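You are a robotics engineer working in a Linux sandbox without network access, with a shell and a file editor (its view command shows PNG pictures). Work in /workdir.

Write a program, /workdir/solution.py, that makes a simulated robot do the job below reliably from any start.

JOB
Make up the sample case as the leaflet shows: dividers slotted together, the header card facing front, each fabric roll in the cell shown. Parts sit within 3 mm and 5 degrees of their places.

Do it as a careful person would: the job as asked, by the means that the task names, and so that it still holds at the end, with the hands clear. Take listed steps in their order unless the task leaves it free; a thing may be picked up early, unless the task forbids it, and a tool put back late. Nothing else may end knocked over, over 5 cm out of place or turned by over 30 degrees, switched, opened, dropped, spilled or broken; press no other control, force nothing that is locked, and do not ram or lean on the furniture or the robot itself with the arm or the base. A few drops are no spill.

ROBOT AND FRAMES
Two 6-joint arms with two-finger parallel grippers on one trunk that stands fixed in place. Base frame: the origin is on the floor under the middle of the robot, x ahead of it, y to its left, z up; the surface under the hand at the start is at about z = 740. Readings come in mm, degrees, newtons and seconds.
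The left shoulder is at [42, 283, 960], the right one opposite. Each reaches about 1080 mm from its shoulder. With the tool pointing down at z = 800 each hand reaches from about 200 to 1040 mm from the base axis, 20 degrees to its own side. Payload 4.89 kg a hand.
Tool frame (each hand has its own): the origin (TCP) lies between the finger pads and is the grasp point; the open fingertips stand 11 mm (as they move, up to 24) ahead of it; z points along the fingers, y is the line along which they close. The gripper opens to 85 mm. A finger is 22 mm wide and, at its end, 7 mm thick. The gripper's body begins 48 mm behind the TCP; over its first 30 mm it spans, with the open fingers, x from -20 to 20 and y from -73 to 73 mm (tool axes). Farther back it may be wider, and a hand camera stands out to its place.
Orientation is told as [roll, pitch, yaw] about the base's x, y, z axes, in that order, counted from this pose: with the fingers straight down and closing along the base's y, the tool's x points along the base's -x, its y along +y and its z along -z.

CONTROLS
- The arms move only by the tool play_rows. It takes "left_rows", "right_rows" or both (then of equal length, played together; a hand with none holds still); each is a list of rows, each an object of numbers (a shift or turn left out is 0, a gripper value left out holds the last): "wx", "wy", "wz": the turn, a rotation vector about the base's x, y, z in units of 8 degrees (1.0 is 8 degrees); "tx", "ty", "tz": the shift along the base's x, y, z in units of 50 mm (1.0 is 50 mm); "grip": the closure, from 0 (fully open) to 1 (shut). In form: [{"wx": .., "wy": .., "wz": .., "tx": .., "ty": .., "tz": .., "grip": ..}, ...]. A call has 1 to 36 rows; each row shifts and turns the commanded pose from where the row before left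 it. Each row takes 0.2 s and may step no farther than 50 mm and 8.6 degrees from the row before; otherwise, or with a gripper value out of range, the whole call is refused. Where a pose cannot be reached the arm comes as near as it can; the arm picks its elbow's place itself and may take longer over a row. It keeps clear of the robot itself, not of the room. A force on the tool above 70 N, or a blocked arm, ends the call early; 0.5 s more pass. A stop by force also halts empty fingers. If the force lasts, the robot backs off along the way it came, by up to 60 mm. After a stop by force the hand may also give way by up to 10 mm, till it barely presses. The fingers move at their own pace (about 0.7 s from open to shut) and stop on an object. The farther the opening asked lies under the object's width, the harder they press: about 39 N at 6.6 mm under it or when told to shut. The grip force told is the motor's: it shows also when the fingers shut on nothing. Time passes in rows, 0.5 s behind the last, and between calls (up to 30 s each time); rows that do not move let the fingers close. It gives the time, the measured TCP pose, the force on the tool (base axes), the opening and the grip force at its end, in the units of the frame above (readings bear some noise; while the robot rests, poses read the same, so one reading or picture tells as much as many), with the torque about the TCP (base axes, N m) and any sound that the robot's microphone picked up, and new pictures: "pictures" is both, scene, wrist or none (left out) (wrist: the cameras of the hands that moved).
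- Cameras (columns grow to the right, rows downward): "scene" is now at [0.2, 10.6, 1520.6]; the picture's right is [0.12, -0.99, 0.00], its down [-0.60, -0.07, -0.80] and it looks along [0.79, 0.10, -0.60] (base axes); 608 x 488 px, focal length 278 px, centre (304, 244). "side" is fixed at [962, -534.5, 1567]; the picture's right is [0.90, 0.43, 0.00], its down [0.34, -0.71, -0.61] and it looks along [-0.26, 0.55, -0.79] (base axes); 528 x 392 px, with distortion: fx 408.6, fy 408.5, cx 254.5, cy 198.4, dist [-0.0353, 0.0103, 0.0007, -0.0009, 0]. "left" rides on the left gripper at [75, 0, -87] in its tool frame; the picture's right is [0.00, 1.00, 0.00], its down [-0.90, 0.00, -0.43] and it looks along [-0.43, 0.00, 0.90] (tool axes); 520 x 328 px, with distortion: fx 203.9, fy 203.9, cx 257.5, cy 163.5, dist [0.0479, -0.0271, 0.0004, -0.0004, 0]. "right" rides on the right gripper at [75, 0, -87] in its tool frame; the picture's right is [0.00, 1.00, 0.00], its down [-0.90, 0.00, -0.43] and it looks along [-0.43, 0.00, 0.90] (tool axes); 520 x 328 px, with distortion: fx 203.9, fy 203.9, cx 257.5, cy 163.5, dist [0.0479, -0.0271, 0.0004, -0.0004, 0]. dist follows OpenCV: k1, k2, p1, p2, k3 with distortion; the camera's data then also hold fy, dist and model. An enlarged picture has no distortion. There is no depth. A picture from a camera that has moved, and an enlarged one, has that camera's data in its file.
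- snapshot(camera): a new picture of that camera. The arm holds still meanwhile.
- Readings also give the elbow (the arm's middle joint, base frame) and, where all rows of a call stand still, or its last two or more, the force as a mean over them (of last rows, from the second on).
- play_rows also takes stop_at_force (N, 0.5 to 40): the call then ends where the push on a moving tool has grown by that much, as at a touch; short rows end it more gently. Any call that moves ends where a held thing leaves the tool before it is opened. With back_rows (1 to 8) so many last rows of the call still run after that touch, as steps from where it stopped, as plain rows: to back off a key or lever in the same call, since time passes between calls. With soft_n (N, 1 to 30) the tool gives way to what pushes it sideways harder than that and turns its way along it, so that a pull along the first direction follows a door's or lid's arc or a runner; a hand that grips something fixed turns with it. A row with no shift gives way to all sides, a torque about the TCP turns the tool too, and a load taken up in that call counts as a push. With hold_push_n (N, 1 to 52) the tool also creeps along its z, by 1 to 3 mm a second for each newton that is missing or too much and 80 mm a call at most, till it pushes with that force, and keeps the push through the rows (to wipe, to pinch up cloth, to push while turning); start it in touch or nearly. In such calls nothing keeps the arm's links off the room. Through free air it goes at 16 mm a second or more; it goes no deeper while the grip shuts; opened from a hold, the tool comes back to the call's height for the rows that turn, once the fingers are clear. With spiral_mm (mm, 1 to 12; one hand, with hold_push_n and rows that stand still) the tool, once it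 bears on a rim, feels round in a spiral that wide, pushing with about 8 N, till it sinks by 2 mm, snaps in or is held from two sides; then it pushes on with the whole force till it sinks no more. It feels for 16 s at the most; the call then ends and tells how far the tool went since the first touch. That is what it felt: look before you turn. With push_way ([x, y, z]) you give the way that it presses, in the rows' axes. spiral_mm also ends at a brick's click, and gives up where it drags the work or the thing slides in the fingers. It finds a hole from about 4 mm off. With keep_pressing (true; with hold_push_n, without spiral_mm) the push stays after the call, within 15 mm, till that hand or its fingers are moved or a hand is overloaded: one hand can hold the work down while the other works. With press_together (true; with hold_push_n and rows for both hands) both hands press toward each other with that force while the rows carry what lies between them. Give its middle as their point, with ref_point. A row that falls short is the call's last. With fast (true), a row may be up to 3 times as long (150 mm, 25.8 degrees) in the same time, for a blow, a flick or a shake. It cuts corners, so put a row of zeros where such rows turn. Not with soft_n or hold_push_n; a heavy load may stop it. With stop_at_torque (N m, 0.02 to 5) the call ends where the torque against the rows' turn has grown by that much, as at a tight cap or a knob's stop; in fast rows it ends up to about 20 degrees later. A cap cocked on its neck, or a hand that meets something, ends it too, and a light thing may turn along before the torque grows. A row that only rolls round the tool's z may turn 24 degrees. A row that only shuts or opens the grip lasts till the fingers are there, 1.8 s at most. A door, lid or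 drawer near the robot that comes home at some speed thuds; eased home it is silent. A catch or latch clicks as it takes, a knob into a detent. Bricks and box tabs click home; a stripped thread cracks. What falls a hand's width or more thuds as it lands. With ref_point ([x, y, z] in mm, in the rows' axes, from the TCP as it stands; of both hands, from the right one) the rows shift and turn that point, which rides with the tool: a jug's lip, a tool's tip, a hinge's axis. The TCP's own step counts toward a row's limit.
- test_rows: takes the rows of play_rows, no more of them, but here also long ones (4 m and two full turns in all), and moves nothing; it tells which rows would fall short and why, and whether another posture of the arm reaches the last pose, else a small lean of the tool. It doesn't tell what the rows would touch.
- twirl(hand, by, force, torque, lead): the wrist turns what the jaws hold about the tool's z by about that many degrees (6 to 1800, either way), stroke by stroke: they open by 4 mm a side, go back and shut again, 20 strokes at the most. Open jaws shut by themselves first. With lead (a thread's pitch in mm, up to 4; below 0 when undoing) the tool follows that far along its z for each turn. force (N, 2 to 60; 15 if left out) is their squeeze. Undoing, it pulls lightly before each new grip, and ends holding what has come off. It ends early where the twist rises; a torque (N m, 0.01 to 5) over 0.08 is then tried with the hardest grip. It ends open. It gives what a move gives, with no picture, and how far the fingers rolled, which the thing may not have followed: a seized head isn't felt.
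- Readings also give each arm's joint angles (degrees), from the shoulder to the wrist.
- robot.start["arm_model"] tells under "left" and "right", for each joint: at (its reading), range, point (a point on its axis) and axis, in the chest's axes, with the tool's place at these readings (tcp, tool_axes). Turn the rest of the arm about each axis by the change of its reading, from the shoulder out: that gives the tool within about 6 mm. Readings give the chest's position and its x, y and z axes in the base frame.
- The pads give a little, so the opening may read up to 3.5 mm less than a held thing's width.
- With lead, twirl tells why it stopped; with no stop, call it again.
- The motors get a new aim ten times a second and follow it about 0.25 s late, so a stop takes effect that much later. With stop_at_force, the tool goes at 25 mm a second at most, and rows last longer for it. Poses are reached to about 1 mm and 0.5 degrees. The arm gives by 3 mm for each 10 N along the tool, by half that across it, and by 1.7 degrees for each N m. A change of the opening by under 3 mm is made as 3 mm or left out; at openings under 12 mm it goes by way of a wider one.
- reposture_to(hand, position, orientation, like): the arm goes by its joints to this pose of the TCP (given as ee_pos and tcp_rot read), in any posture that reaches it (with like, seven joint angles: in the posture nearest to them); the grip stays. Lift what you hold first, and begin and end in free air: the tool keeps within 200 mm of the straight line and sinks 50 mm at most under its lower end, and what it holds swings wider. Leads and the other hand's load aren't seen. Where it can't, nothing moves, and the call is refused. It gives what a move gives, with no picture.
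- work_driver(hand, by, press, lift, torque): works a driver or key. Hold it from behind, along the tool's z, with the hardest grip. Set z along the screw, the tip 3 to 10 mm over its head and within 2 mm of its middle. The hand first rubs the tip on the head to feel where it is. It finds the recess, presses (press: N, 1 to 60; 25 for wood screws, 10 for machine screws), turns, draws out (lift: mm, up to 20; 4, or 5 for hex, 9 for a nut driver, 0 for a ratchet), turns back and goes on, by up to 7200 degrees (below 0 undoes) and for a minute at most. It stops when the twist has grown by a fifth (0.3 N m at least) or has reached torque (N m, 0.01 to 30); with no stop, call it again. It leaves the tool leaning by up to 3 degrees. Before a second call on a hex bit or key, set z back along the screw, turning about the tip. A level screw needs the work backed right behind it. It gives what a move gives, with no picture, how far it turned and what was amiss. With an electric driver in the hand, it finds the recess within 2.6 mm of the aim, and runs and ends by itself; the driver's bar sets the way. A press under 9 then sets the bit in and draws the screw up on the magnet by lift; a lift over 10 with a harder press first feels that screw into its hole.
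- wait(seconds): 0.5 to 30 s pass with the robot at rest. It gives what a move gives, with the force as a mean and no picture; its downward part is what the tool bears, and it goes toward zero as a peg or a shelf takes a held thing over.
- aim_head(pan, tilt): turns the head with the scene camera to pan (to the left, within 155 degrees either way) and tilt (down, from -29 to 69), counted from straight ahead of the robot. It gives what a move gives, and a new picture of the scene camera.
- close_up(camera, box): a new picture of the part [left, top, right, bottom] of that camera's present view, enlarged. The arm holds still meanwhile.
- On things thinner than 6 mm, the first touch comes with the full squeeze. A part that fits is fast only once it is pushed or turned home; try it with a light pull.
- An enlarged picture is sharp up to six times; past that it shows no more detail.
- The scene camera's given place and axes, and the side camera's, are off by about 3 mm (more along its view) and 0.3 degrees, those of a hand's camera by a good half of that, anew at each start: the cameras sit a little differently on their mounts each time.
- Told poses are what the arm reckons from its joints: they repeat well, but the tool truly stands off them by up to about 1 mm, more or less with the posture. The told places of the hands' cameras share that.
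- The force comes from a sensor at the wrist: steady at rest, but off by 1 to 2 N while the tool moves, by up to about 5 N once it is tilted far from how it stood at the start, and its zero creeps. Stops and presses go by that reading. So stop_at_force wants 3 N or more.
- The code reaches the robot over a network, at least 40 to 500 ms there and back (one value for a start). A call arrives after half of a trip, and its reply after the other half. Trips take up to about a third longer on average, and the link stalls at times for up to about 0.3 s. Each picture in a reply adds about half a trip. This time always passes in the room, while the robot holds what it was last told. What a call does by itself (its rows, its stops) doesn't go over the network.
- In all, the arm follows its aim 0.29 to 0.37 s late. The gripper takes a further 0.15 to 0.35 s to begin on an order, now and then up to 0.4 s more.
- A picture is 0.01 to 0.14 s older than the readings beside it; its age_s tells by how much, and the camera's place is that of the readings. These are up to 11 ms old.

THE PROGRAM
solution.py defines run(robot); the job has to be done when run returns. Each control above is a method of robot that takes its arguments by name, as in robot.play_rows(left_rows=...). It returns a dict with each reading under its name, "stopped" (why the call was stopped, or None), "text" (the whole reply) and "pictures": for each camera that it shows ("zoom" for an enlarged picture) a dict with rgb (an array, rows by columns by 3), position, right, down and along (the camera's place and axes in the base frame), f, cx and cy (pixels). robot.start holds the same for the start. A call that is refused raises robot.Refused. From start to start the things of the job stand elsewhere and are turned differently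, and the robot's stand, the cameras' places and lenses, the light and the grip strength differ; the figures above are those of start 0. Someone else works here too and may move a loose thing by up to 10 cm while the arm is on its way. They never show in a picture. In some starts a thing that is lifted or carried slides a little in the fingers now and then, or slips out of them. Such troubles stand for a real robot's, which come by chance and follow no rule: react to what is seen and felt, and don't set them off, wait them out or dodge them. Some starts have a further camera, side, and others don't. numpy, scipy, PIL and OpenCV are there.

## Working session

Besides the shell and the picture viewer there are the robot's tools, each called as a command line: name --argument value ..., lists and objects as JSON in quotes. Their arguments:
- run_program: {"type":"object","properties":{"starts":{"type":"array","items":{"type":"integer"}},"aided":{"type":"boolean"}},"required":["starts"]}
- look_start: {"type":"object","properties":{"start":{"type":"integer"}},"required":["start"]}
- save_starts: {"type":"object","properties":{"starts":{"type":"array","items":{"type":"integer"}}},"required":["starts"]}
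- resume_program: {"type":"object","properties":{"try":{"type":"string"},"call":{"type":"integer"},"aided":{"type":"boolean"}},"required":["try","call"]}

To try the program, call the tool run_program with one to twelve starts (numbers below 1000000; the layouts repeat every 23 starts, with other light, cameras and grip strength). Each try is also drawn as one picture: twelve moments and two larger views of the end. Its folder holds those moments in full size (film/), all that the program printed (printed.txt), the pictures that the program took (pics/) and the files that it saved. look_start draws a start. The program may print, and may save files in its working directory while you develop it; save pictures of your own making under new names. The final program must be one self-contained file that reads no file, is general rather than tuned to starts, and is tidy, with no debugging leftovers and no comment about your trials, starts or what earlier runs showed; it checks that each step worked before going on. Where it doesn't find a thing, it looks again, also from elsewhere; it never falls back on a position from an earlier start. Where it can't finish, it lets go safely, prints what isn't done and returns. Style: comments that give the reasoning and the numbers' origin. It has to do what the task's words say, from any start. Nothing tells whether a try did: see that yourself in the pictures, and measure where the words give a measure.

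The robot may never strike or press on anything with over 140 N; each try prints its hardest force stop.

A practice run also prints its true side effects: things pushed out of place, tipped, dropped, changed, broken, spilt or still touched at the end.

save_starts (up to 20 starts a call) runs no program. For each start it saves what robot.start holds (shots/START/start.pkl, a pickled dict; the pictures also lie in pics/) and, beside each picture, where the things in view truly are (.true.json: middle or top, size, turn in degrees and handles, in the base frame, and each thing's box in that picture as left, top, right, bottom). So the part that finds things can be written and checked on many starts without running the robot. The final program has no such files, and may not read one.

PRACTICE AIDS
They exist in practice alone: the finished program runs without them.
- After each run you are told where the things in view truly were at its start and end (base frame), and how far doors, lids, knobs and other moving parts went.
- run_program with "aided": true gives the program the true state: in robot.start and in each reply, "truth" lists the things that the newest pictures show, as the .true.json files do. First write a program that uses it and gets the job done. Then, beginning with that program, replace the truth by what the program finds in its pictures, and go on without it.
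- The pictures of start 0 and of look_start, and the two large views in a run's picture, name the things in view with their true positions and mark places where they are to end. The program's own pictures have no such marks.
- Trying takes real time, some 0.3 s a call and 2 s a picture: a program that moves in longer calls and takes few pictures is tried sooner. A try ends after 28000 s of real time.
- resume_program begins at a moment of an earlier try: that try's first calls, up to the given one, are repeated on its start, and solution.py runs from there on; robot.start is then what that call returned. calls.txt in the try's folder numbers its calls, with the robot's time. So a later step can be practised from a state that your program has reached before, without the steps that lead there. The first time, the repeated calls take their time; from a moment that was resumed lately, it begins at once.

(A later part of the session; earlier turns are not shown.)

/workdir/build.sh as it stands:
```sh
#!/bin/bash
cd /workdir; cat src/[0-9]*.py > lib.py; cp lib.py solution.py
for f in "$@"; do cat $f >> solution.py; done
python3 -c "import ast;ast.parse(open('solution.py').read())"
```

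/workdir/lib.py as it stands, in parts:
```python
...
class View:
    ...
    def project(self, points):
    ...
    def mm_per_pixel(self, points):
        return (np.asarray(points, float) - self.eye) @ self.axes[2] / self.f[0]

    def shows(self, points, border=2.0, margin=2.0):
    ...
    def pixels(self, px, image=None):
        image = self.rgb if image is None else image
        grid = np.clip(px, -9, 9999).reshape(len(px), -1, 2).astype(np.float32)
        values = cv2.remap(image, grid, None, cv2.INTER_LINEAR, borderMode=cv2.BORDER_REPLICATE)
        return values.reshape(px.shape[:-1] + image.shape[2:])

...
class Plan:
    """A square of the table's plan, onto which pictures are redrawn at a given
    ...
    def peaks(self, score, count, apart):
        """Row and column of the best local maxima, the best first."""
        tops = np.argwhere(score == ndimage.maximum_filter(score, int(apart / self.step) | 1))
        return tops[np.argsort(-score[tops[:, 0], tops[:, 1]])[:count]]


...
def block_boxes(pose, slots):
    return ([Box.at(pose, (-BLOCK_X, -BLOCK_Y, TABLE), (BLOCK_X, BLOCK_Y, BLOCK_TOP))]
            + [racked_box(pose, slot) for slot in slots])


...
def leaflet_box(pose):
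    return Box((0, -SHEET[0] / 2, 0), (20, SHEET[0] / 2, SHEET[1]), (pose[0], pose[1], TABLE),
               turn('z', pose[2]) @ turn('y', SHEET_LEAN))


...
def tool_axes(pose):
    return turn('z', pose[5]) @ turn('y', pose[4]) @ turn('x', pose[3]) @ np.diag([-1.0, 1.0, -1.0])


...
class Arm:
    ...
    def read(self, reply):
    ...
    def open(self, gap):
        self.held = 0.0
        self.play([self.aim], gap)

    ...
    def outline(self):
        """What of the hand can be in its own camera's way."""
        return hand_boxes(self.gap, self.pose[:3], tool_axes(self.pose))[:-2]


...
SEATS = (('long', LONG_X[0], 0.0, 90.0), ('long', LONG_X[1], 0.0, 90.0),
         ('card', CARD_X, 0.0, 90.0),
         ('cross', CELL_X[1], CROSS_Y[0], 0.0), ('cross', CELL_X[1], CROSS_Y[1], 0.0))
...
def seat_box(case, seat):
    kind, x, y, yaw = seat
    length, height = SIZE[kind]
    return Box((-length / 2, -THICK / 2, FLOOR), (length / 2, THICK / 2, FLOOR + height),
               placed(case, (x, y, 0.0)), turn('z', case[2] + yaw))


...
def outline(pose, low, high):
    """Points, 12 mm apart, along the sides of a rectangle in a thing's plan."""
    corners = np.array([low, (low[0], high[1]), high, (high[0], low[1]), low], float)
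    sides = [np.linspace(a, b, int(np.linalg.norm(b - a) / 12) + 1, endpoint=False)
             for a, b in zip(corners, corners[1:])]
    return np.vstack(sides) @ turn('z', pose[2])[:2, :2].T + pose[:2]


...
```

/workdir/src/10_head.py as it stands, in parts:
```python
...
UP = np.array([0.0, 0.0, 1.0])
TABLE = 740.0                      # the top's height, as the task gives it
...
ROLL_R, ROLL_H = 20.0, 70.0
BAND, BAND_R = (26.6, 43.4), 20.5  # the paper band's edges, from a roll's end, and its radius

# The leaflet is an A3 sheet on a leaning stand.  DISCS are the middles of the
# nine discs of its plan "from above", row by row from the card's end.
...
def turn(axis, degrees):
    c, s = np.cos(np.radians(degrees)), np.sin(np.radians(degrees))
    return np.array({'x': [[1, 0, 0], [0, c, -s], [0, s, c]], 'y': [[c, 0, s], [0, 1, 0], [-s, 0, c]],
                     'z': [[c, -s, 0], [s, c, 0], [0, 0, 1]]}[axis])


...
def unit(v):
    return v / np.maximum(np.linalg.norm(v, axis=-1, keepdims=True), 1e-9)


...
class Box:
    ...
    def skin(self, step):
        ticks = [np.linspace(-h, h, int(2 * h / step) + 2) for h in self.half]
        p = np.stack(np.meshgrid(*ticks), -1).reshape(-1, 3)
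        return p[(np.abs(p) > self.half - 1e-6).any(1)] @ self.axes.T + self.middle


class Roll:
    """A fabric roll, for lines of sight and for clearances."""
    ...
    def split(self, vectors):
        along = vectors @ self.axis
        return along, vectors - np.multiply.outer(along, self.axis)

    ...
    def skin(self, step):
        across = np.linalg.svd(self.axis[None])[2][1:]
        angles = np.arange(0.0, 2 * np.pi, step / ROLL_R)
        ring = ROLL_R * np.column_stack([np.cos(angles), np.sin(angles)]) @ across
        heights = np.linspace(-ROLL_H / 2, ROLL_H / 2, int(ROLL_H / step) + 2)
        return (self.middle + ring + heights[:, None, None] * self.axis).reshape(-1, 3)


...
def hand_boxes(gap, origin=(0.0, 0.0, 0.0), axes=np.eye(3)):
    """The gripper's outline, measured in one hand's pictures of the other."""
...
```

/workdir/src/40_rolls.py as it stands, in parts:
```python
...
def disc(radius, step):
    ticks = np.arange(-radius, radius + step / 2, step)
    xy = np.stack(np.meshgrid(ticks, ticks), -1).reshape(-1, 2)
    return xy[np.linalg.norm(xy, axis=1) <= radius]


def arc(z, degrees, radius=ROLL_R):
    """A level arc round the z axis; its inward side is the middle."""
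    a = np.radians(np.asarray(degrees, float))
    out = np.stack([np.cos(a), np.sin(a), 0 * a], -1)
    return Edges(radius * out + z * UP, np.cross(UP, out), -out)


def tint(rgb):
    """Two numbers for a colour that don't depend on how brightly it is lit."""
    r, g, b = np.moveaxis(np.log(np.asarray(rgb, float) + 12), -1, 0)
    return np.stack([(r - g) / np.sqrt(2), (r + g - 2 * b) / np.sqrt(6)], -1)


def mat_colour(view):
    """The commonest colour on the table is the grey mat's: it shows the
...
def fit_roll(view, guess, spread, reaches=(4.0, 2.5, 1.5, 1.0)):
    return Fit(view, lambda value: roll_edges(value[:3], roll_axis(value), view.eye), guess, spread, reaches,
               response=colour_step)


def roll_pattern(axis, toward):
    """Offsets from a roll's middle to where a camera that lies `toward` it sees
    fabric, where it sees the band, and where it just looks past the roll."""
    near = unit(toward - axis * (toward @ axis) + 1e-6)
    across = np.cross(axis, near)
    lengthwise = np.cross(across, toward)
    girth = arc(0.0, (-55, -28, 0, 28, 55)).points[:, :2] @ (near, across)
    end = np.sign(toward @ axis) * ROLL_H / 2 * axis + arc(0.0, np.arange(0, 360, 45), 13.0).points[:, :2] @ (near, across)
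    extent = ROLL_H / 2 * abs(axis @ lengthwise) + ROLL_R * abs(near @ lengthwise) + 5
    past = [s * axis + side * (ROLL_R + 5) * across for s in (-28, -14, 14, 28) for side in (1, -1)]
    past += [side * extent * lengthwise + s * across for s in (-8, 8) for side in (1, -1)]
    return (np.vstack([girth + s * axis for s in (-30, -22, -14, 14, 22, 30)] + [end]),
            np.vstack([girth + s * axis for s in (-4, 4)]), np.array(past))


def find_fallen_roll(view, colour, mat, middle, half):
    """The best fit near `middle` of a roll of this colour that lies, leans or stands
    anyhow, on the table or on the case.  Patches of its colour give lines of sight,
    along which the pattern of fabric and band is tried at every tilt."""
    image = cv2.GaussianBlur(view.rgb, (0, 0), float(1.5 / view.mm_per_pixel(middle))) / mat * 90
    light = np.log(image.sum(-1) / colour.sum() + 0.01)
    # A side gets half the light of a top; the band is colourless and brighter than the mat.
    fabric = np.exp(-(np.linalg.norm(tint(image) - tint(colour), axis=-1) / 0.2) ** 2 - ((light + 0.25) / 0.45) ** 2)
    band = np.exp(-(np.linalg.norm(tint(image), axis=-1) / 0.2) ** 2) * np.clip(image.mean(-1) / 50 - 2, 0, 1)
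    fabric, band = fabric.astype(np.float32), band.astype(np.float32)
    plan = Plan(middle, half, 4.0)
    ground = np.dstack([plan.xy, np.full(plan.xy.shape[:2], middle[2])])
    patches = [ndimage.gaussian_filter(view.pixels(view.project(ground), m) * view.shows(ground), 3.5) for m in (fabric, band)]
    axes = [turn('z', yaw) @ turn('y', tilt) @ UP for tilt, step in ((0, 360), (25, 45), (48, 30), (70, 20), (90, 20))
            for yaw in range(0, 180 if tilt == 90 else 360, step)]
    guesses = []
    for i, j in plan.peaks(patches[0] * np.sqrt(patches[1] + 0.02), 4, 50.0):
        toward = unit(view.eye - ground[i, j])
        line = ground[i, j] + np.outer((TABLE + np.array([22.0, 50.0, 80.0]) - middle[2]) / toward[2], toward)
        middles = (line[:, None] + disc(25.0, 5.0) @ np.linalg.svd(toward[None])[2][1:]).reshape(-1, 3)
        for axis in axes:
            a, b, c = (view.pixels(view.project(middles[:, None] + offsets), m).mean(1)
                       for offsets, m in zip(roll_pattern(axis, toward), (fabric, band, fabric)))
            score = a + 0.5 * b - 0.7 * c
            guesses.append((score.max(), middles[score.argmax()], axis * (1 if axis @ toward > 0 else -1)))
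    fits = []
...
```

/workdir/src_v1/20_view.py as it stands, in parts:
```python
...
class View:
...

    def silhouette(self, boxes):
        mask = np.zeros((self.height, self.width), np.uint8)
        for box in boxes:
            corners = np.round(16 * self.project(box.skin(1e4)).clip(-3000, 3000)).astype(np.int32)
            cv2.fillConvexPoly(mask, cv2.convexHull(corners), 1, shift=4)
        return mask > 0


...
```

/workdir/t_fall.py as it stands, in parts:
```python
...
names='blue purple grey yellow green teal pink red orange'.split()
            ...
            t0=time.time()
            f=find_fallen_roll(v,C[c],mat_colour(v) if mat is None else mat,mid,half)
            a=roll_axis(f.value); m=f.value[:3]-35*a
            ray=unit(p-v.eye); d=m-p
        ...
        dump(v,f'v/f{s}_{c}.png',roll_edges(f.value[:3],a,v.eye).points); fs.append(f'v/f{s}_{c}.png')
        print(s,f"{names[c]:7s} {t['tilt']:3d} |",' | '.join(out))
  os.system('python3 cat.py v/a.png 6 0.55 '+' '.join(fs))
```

```bash
cd /workdir && python3 - <<'EOF'
p='src/40_rolls.py'; s=open(p).read()
s=s[:s.index("def roll_pattern")]
s+='''def roll_pattern(axis, toward):
    """Offsets from a roll's middle to where a camera that lies `toward` it sees its
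    fabric, its band, and just past it; with each, how far the surface faces up."""
    near = unit(toward - axis * (toward @ axis) + 1e-6)
    across = np.cross(axis, near)
    lengthwise = np.cross(across, toward)
    girth = arc(0.0, (-55, -28, 0, 28, 55)).points[:, :2] @ (near, across)
    end = ROLL_H / 2 * axis + arc(0.0, np.arange(0, 360, 20), 14.0).points[:, :2] @ (near, across)
    extent = ROLL_H / 2 * abs(axis @ lengthwise) + ROLL_R * abs(near @ lengthwise) + 5
    past = [s * axis + side * (ROLL_R + 5) * across for s in (-28, -14, 14, 28) for side in (1, -1)]
    past += [side * extent * lengthwise + s * across for s in (-8, 8) for side in (1, -1)]
    up = girth[:, 2] / ROLL_R
    return ((np.vstack([girth + s * axis for s in (-28, -14, 14, 22, 30)] + [end]), np.append(np.tile(up, 5), [axis[2]] * len(end))),
            (np.vstack([girth + s * axis for s in (-4, 4)]), np.tile(up, 2)), (np.array(past), None))


def likeness(image, colour):
    """How like a colour each pixel is, on a side, a slope and a top: a side gets half a top's light."""
    return np.dstack([np.exp(-(np.linalg.norm(tint(image) - tint(light * colour), axis=-1) / 0.17) ** 2
                             - (np.log(image.sum(-1) / (light * colour.sum()) + 0.01) / 0.35) ** 2)
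                      for light in (0.52, 0.76, 1.0)]).astype(np.float32)


def find_fallen_roll(view, colour, mat, middle, half):
    """The best fit near `middle` of a roll of this colour that lies, leans or stands
    anyhow, on the table or on the case.  Patches of its colour give lines of sight,
    along which the pattern of fabric and band is tried at every tilt."""
    image = cv2.GaussianBlur(view.rgb, (0, 0), float(1.5 / view.mm_per_pixel(middle))) / mat * 90
    fabric, band = likeness(image, colour), likeness(image, PAPER)
    plan = Plan(middle, half, 4.0)
    ground = np.dstack([plan.xy, np.full(plan.xy.shape[:2], middle[2])])
    patches = [ndimage.gaussian_filter(view.pixels(view.project(ground), m) * view.shows(ground), 3.5)
               for m in (fabric[..., 2], band.max(-1))]
    axes = [turn('z', yaw) @ turn('y', tilt) @ UP for tilt, step in ((0, 360), (25, 45), (48, 30), (70, 20), (90, 20))
            for yaw in range(0, 180 if tilt == 90 else 360, step)]

    def shown(image, middles, offsets, up):
        values = view.pixels(view.project(middles[:, None] + offsets), image)
        if up is None:
            return values.max(-1).mean(1)
        return values[:, np.arange(len(up)), np.digitize(up, (0.3, 0.75))].mean(1)

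    guesses = []
    for i, j in plan.peaks(patches[0] * np.sqrt(patches[1] + 0.05), 6, 50.0):
        toward = unit(view.eye - ground[i, j])
        line = ground[i, j] + np.outer((TABLE + np.array([25.0, 50.0, 80.0]) - middle[2]) / toward[2], toward)
        middles = (line[:, None] + disc(30.0, 5.0) @ np.linalg.svd(toward[None])[2][1:]).reshape(-1, 3)
        for axis in axes:
            axis = axis * np.sign(axis @ toward)
            a, b, c = (shown(m, middles, *samples) for m, samples in zip((fabric, band, fabric), roll_pattern(axis, toward)))
            score = a + 0.5 * b - 0.4 * c
            guesses.append((score.max(), middles[score.argmax()], axis))
    fits = []
    for score, middle, axis in sorted(guesses, key=lambda guess: -guess[0])[:8]:
        tilt = np.degrees(np.arccos(axis[2])) * unit(np.cross(UP, axis))[:2]
        fits.append(fit_roll(view, [*(middle + ROLL_H / 2 * axis), *tilt], (10, 10, 25, 20, 20), (8.0, 6.0, 4.0, 2.5, 1.5, 1.0)))
        fits[-1].likeness = score
    return max(fits, key=lambda fit: fit.support + fit.likeness)
'''
open(p,'w').write(s)
p='src/10_head.py'; s=open(p).read()
s=s.replace("# the paper band's edges, from a roll's end, and its radius\n","# the paper band's edges, from a roll's end, and its radius\nPAPER = np.array([205.0, 205.0, 195.0])   # its colour, where the mat's is 90\n")
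open(p,'w').write(s)
EOF
./build.sh; python3 t_fall.py | awk '{print}' | cut -c1-130
```

```text
{'blue': array([ 56.,  72., 129.], dtype=float32), 'purple': array([103.,  73., 134.], dtype=float32), 'grey': array([125., 127., 
46 grey     90 | d 153.2 -291.4 tilt   64 sup 0.42 lk 0.81 3.2s | d  73.2  -90.6 tilt   66 sup 0.24 lk 0.79 2.2s
46 green    90 | d   2.9   11.6 tilt   88 sup 0.97 lk 0.83 2.4s | d   0.6   -0.8 tilt   89 sup 0.90 lk 0.49 3.0s
46 teal     90 | d   3.4    4.8 tilt   89 sup 0.93 lk 0.72 2.7s | d   0.3   -0.8 tilt   88 sup 0.86 lk 0.70 2.2s
46 pink     57 | d   3.3   27.8 tilt   59 sup 0.83 lk 0.71 2.9s | d   0.9    0.5 tilt   57 sup 0.74 lk 0.74 3.1s
46 red      30 | d   3.2   13.6 tilt   29 sup 0.93 lk 0.76 3.2s | d   0.8    2.5 tilt   29 sup 0.87 lk 0.64 2.7s
46 orange    0 | d   3.0   18.0 tilt    0 sup 0.89 lk 0.85 2.7s | d   0.4    2.5 tilt    0 sup 0.87 lk 0.70 2.4s
47 grey     43 | d 146.2   78.9 tilt   87 sup 0.50 lk 0.82 3.0s | d   0.7    2.5 tilt   42 sup 0.93 lk 0.94 2.3s
47 green     0 | d   1.1    8.6 tilt    0 sup 0.93 lk 0.96 3.0s | d   0.8    3.5 tilt    0 sup 0.89 lk 0.92 2.7s
47 teal     46 | d   0.9   22.4 tilt   45 sup 0.92 lk 1.00 2.5s | d   0.7    3.1 tilt   46 sup 0.93 lk 0.89 2.5s
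47 pink     60 | d   1.9    8.1 tilt   58 sup 0.93 lk 0.85 2.7s | d   0.3   -1.6 tilt   60 sup 0.79 lk 0.63 2.6s
47 red      56 | d   0.7   23.2 tilt   55 sup 0.91 lk 0.95 2.6s | d   0.8    1.5 tilt   56 sup 0.93 lk 0.82 2.6s
47 orange    3 | d   1.1   22.2 tilt    3 sup 0.82 lk 0.67 3.1s | d   0.5    3.6 tilt    3 sup 0.88 lk 0.69 2.3s
48 grey     25 | d  36.7   73.6 tilt   71 sup 0.64 lk 0.82 2.6s | d  22.3    8.9 tilt   44 sup 0.58 lk 0.81 2.4s
48 green    30 | d   4.5   32.5 tilt   29 sup 0.90 lk 0.70 2.2s | d   0.9    2.9 tilt   30 sup 0.93 lk 0.89 1.7s
48 teal      0 | d  13.3   32.7 tilt   30 sup 0.76 lk 0.67 2.5s | d   1.0    4.1 tilt    0 sup 0.95 lk 0.75 2.4s
48 pink     90 | d   3.7    9.2 tilt   88 sup 0.93 lk 0.96 2.0s | d   0.5    1.3 tilt   90 sup 0.87 lk 1.00 3.6s
48 red      67 | d   6.3   49.2 tilt   60 sup 0.90 lk 0.78 2.5s | d   1.0   -4.0 tilt   72 sup 0.63 lk 0.90 3.0s
48 orange    0 | d   3.9    9.8 tilt    0 sup 0.98 lk 0.84 2.3s | d   0.6    3.0 tilt    0 sup 0.95 lk 0.67 2.4s
49 grey     62 | d   3.5  -23.5 tilt   48 sup 0.89 lk 1.01 3.3s | d   1.2    3.3 tilt   62 sup 0.85 lk 0.98 2.0s
49 green     0 | d   0.6   17.8 tilt    0 sup 0.93 lk 0.98 2.3s | d   1.5    4.3 tilt    0 sup 0.93 lk 0.80 2.6s
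49 teal      0 | d   1.0   16.3 tilt    0 sup 0.89 lk 0.78 2.1s | d   1.8    4.1 tilt    0 sup 0.93 lk 0.74 2.8s
49 pink      0 | d   1.5   13.8 tilt    1 sup 0.95 lk 0.83 1.9s | d   1.2    2.1 tilt    0 sup 0.88 lk 0.87 2.7s
49 red      90 | d   1.2    5.0 tilt   89 sup 0.96 lk 0.78 2.0s | d   1.8    2.8 tilt   89 sup 0.81 lk 0.76 2.4s
49 orange   90 | d   1.3    3.3 tilt   90 sup 0.98 lk 0.57 1.8s | d   2.5    1.3 tilt   85 sup 0.67 lk 0.62 2.6s
50 grey     56 | d 361.5 -206.7 tilt   45 sup 0.31 lk 0.78 2.5s | d   0.9    1.6 tilt   55 sup 0.79 lk 0.85 2.7s
50 green     0 | d   1.4   23.7 tilt    1 sup 0.93 lk 0.80 2.6s | d   0.8    4.3 tilt    0 sup 0.87 lk 0.76 2.9s
50 teal      0 | d   1.1   32.1 tilt    0 sup 0.85 lk 0.66 2.4s | d   1.3    4.1 tilt    0 sup 0.84 lk 0.80 2.9s
50 pink      0 | d   0.9   21.6 tilt    2 sup 0.83 lk 0.74 2.9s | d   1.1   -1.3 tilt    3 sup 0.69 lk 0.67 3.2s
50 red      48 | d   0.7   20.8 tilt   47 sup 0.95 lk 0.83 2.6s | d   1.3    1.8 tilt   47 sup 0.91 lk 0.71 2.7s
50 orange    0 | d   1.5   20.5 tilt    0 sup 1.00 lk 0.74 2.7s | d   0.6    3.7 tilt    0 sup 0.88 lk 0.74 2.3s
51 grey     90 | d 288.2 -163.3 tilt   47 sup 0.49 lk 0.75 3.2s | d  45.8  -81.3 tilt   20 sup 0.25 lk 0.65 2.9s
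51 green     0 | d 489.0 -368.2 tilt   53 sup 0.53 lk 0.69 2.7s | d  41.8   13.7 tilt    3 sup 0.17 lk 0.67 2.5s
51 teal     62 | d   1.3   -4.4 tilt   63 sup 0.80 lk 0.77 3.1s | d   0.5    2.1 tilt   62 sup 0.93 lk 0.71 2.4s
51 pink     90 | d   1.8   19.9 tilt   89 sup 0.93 lk 0.80 2.0s | d   0.4    0.7 tilt   90 sup 0.89 lk 0.77 3.3s
51 red       0 | d   2.2   29.2 tilt    1 sup 0.78 lk 0.70 3.0s | d   0.2    3.2 tilt    0 sup 0.69 lk 0.57 3.1s
51 orange    0 | d   1.6   13.2 tilt    0 sup 0.93 lk 0.65 3.3s | d   0.3    1.7 tilt    0 sup 0.90 lk 0.62 2.7s
```

View /workdir/v/a.png

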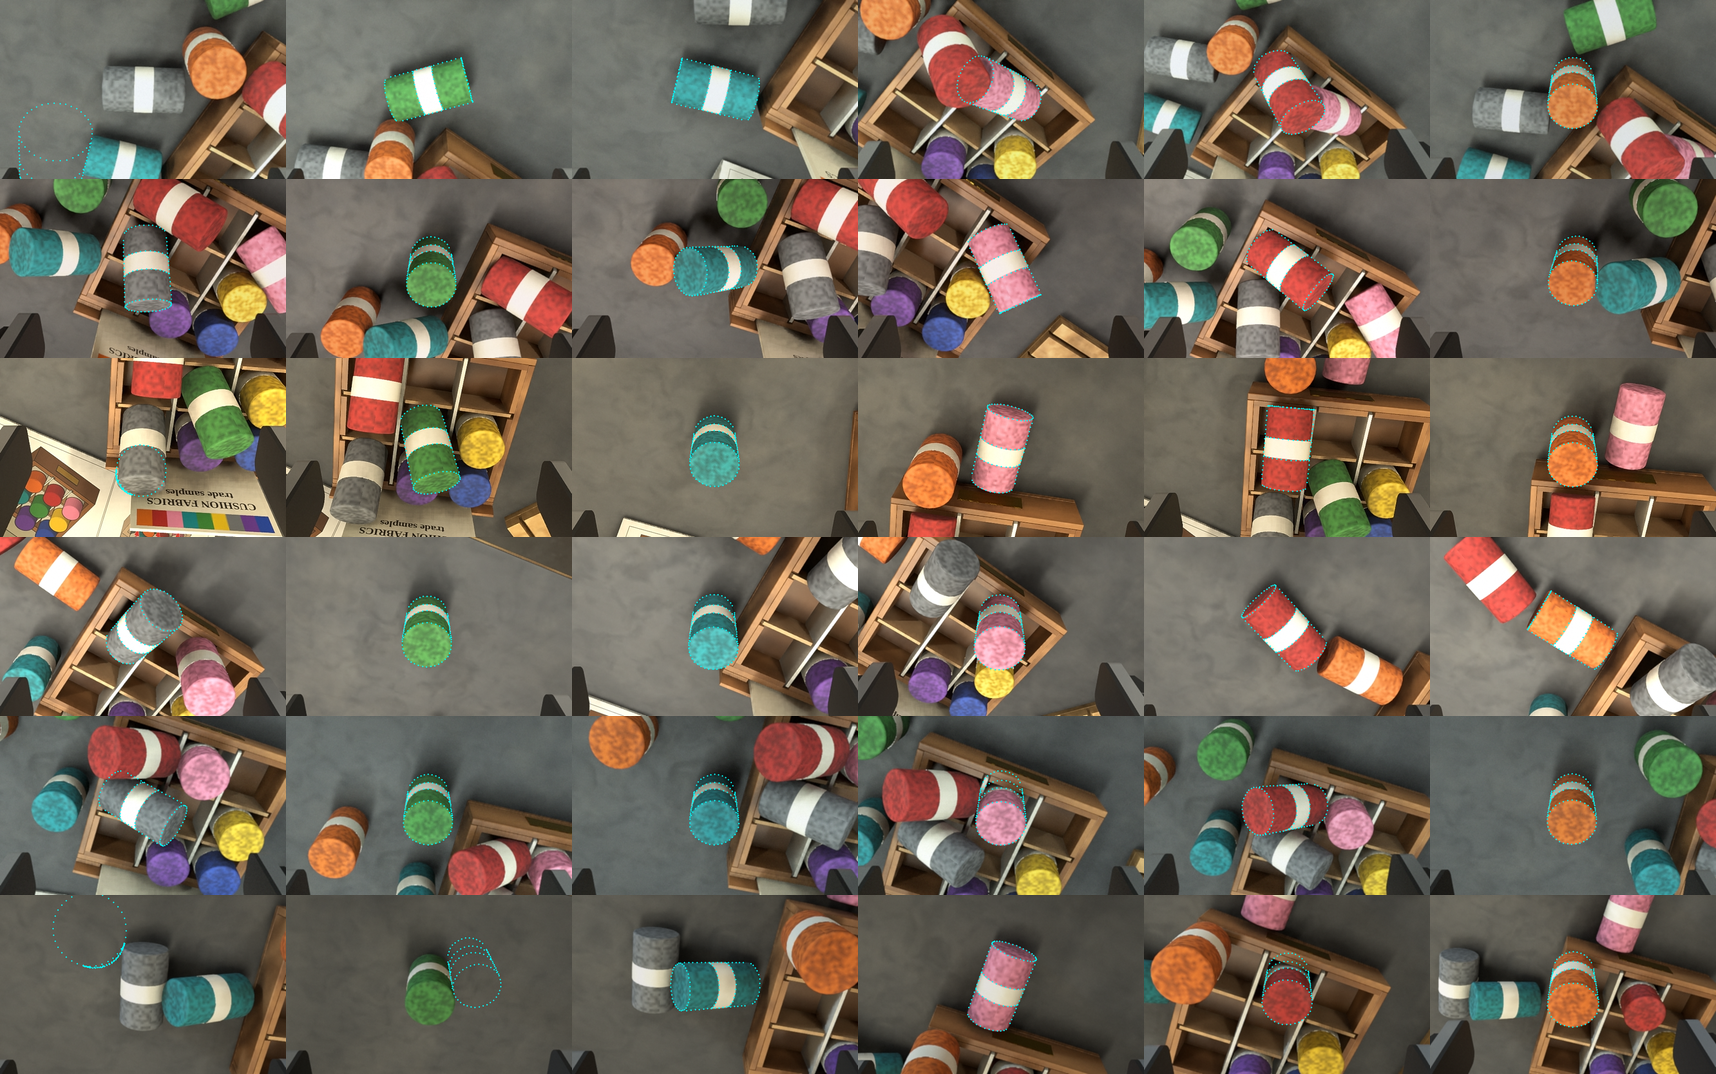

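```bash
cd /workdir && python3 - <<'EOF'
p='src/40_rolls.py'; s=open(p).read()
s=s[:s.index("def roll_pattern")]
s+='''def pattern_score(view, maps, middles, axis):
    """How well a roll with this axis matches the picture at each of `middles`: its
    fabric on the side and the end that face the camera, a paler band round its
    waist, and no such fabric just past its outline."""
    toward = unit(view.eye - middles[0])
    near = unit(toward - axis * (toward @ axis) + 1e-6)
    across = np.cross(axis, near)
    lengthwise = np.cross(across, toward)
    girth = arc(0.0, (-55, -28, 0, 28, 55)).points[:, :2] @ (near, across)
    end = ROLL_H / 2 * axis + arc(0.0, np.arange(0, 360, 20), 14.0).points[:, :2] @ (near, across)
    extent = ROLL_H / 2 * abs(axis @ lengthwise) + ROLL_R * abs(near @ lengthwise) + 5
    past = [s * axis + side * (ROLL_R + 5) * across for s in (-28, -14, 14, 28) for side in (1, -1)]
    past += [side * extent * lengthwise + s * across for s in (-8, 8) for side in (1, -1)]
    rings = np.vstack([girth + s * axis for s in (-4, 4, -14, 14, -28, 22, 30)])
    values = view.pixels(view.project(middles[:, None] + np.vstack([rings, end, past])), maps)
    facing = np.digitize(np.append(np.tile(girth[:, 2] / ROLL_R, 5), [axis[2]] * len(end)), (0.3, 0.75))
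    fabric = values[:, 10 + np.arange(len(facing)), facing].mean(1)
    paler = np.clip((values[:, :10, 3] - values[:, 10:20, 3]) / 0.35, 0, 1).mean(1)
    return fabric * (1 + paler) - 0.5 * values[:, -len(past):, :3].max(-1).mean(1)


def find_fallen_roll(view, colour, middle, half):
    """The best fit near `middle` of a roll of this colour that lies, leans or stands
    anyhow, on the table or on the case.  Patches of its colour give lines of sight,
    along which it is tried at every tilt."""
    image = cv2.GaussianBlur(view.rgb, (0, 0), float(1.5 / view.mm_per_pixel(middle))) / view.mat * 90
    # How like the fabric each pixel is, in the light that a side, a slope and a top get; and how pale.
    maps = [np.exp(-(np.linalg.norm(tint(image) - tint(light * colour), axis=-1) / 0.17) ** 2
                   - (np.log(image.sum(-1) / (light * colour.sum()) + 0.01) / 0.35) ** 2)
            for light in (0.52, 0.76, 1.0)]
    maps = np.dstack(maps + [np.log(image.min(-1) + 12)]).astype(np.float32)
    plan = Plan(middle, half, 4.0)
    ground = np.dstack([plan.xy, np.full(plan.xy.shape[:2], middle[2])])
    unknown = view.pixels(view.project(ground), maps * ~view.silhouette(view.blockers)[..., None]) * view.shows(ground)[..., None]
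    fabric, paper = (ndimage.gaussian_filter(m, 3.5) for m in (unknown[..., 2], 1.0 * (unknown[..., 3] > np.log(165))))
    axes = [turn('z', yaw) @ turn('y', tilt) @ UP for tilt, step in ((0, 360), (25, 45), (48, 30), (70, 20), (90, 20))
            for yaw in range(0, 180 if tilt == 90 else 360, step)]
    guesses = []
    for i, j in plan.peaks(fabric * np.sqrt(paper + 0.02), 6, 50.0):
        toward = unit(view.eye - ground[i, j])
        line = ground[i, j] + np.outer((TABLE + np.array([25.0, 50.0, 80.0]) - middle[2]) / toward[2], toward)
        middles = (line[:, None] + disc(30.0, 5.0) @ np.linalg.svd(toward[None])[2][1:]).reshape(-1, 3)
        for axis in axes:
            axis = axis * np.sign(axis @ toward)
            score = pattern_score(view, maps, middles, axis)
            guesses.append((score.max(), middles[score.argmax()], axis))
    fits = []
    for score, middle, axis in sorted(guesses, key=lambda guess: -guess[0])[:8]:
        tilt = np.degrees(np.arccos(axis[2])) * unit(np.cross(UP, axis))[:2]
        fits.append(fit_roll(view, [*(middle + ROLL_H / 2 * axis), *tilt], (10, 10, 25, 20, 20), (8.0, 6.0, 4.0, 2.5, 1.5, 1.0)))
        fits[-1].likeness = score
    return max(fits, key=lambda fit: fit.support + 0.5 * fit.likeness)
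'''
open(p,'w').write(s)
p='src/10_head.py'; s=open(p).read()
s=s.replace("PAPER = np.array([205.0, 205.0, 195.0])   # its colour, where the mat's is 90\n","")
open(p,'w').write(s)
p='src/20_view.py'; s=open(p).read()
s=s.replace("box.skin(1e4)","box.skin(12.0)").replace("def silhouette(self, boxes)","def silhouette(self, things)").replace("for box in boxes:\n            corners = np.round(16 * self.project(box.skin(12.0))","for thing in things:\n            corners = np.round(16 * self.project(thing.skin(12.0))")
open(p,'w').write(s)
s=open('t_fall.py').read()
s=s.replace("            f=find_fallen_roll(v,C[c],mat_colour(v) if mat is None else mat,mid,half)\n","""            v.mat=mat_colour(v) if mat is None else mat
            v.blockers=[leaflet_box(last['leaflet']),seat_box(last['case'],SEATS[2])]+block_boxes(last['block'],[])+[Roll(np.array(r['centre'])) for r in rolls if r['tilt']<5 and np.linalg.norm(r['centre']-p)>5]
            if mat is not None: v.blockers+=hand_boxes(D[k]['gap'],D[k]['pose'][:3],tool_axes(D[k]['pose']))[:-2]
            f=find_fallen_roll(v,C[c],mid,half)
""").replace("        print(s,f\"{names[c]:7s}","        if c==2 or any(float(o.split()[1])>4 or float(o.split()[6])<.7 for o in out): print(s,f\"{names[c]:7s}")
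open('t_fall.py','w').write(s)
EOF
./build.sh; python3 t_fall.py | cut -c1-130
```

```text
{'blue': array([ 56.,  72., 129.], dtype=float32), 'purple': array([103.,  73., 134.], dtype=float32), 'grey': array([125., 127., 
46 grey     90 | d   3.9   26.1 tilt   79 sup 0.67 lk 1.22 2.9s | d   0.8   -0.5 tilt   84 sup 0.68 lk 1.40 2.4s
47 grey     43 | d   1.5   26.6 tilt   41 sup 0.82 lk 1.11 2.6s | d   0.7    2.5 tilt   43 sup 0.92 lk 1.51 2.4s
48 grey     25 | d   5.2   27.2 tilt   23 sup 0.81 lk 1.17 2.6s | d   1.0    3.3 tilt   24 sup 0.88 lk 1.35 3.1s
48 green    30 | d   4.4   21.3 tilt   29 sup 0.93 lk 1.38 2.7s | d   0.9    2.9 tilt   30 sup 0.93 lk 1.47 2.7s
48 red      67 | d   6.4   54.5 tilt   60 sup 0.88 lk 1.38 2.8s | d   1.8   -2.9 tilt   61 sup 0.56 lk 1.50 3.0s
49 grey     62 | d   3.8   26.7 tilt   57 sup 0.79 lk 1.21 3.5s | d   1.2    3.3 tilt   62 sup 0.85 lk 1.51 2.7s
49 orange   90 | d   1.3    3.0 tilt   90 sup 0.98 lk 0.60 2.3s | d   2.5    1.3 tilt   85 sup 0.67 lk 1.00 3.3s
50 grey     56 | d   1.6   50.9 tilt   59 sup 0.80 lk 1.10 2.8s | d   0.9    1.6 tilt   55 sup 0.79 lk 0.63 3.6s
50 pink      0 | d   0.9   18.0 tilt    1 sup 0.84 lk 0.92 3.3s | d  10.5  -23.4 tilt   18 sup 0.45 lk 0.81 3.5s
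51 grey     90 | d   0.7   18.6 tilt   88 sup 0.78 lk 0.87 2.9s | d   0.2    1.8 tilt   89 sup 0.75 lk 0.70 2.4s
51 green     0 | d 248.6   59.9 tilt   50 sup 0.38 lk 1.06 3.3s | d  17.6  -35.9 tilt   80 sup 0.18 lk 0.52 2.4s
51 red       0 | d   2.2   29.2 tilt    1 sup 0.80 lk 0.98 3.0s | d   0.2    3.2 tilt    0 sup 0.69 lk 0.79 3.3s
```

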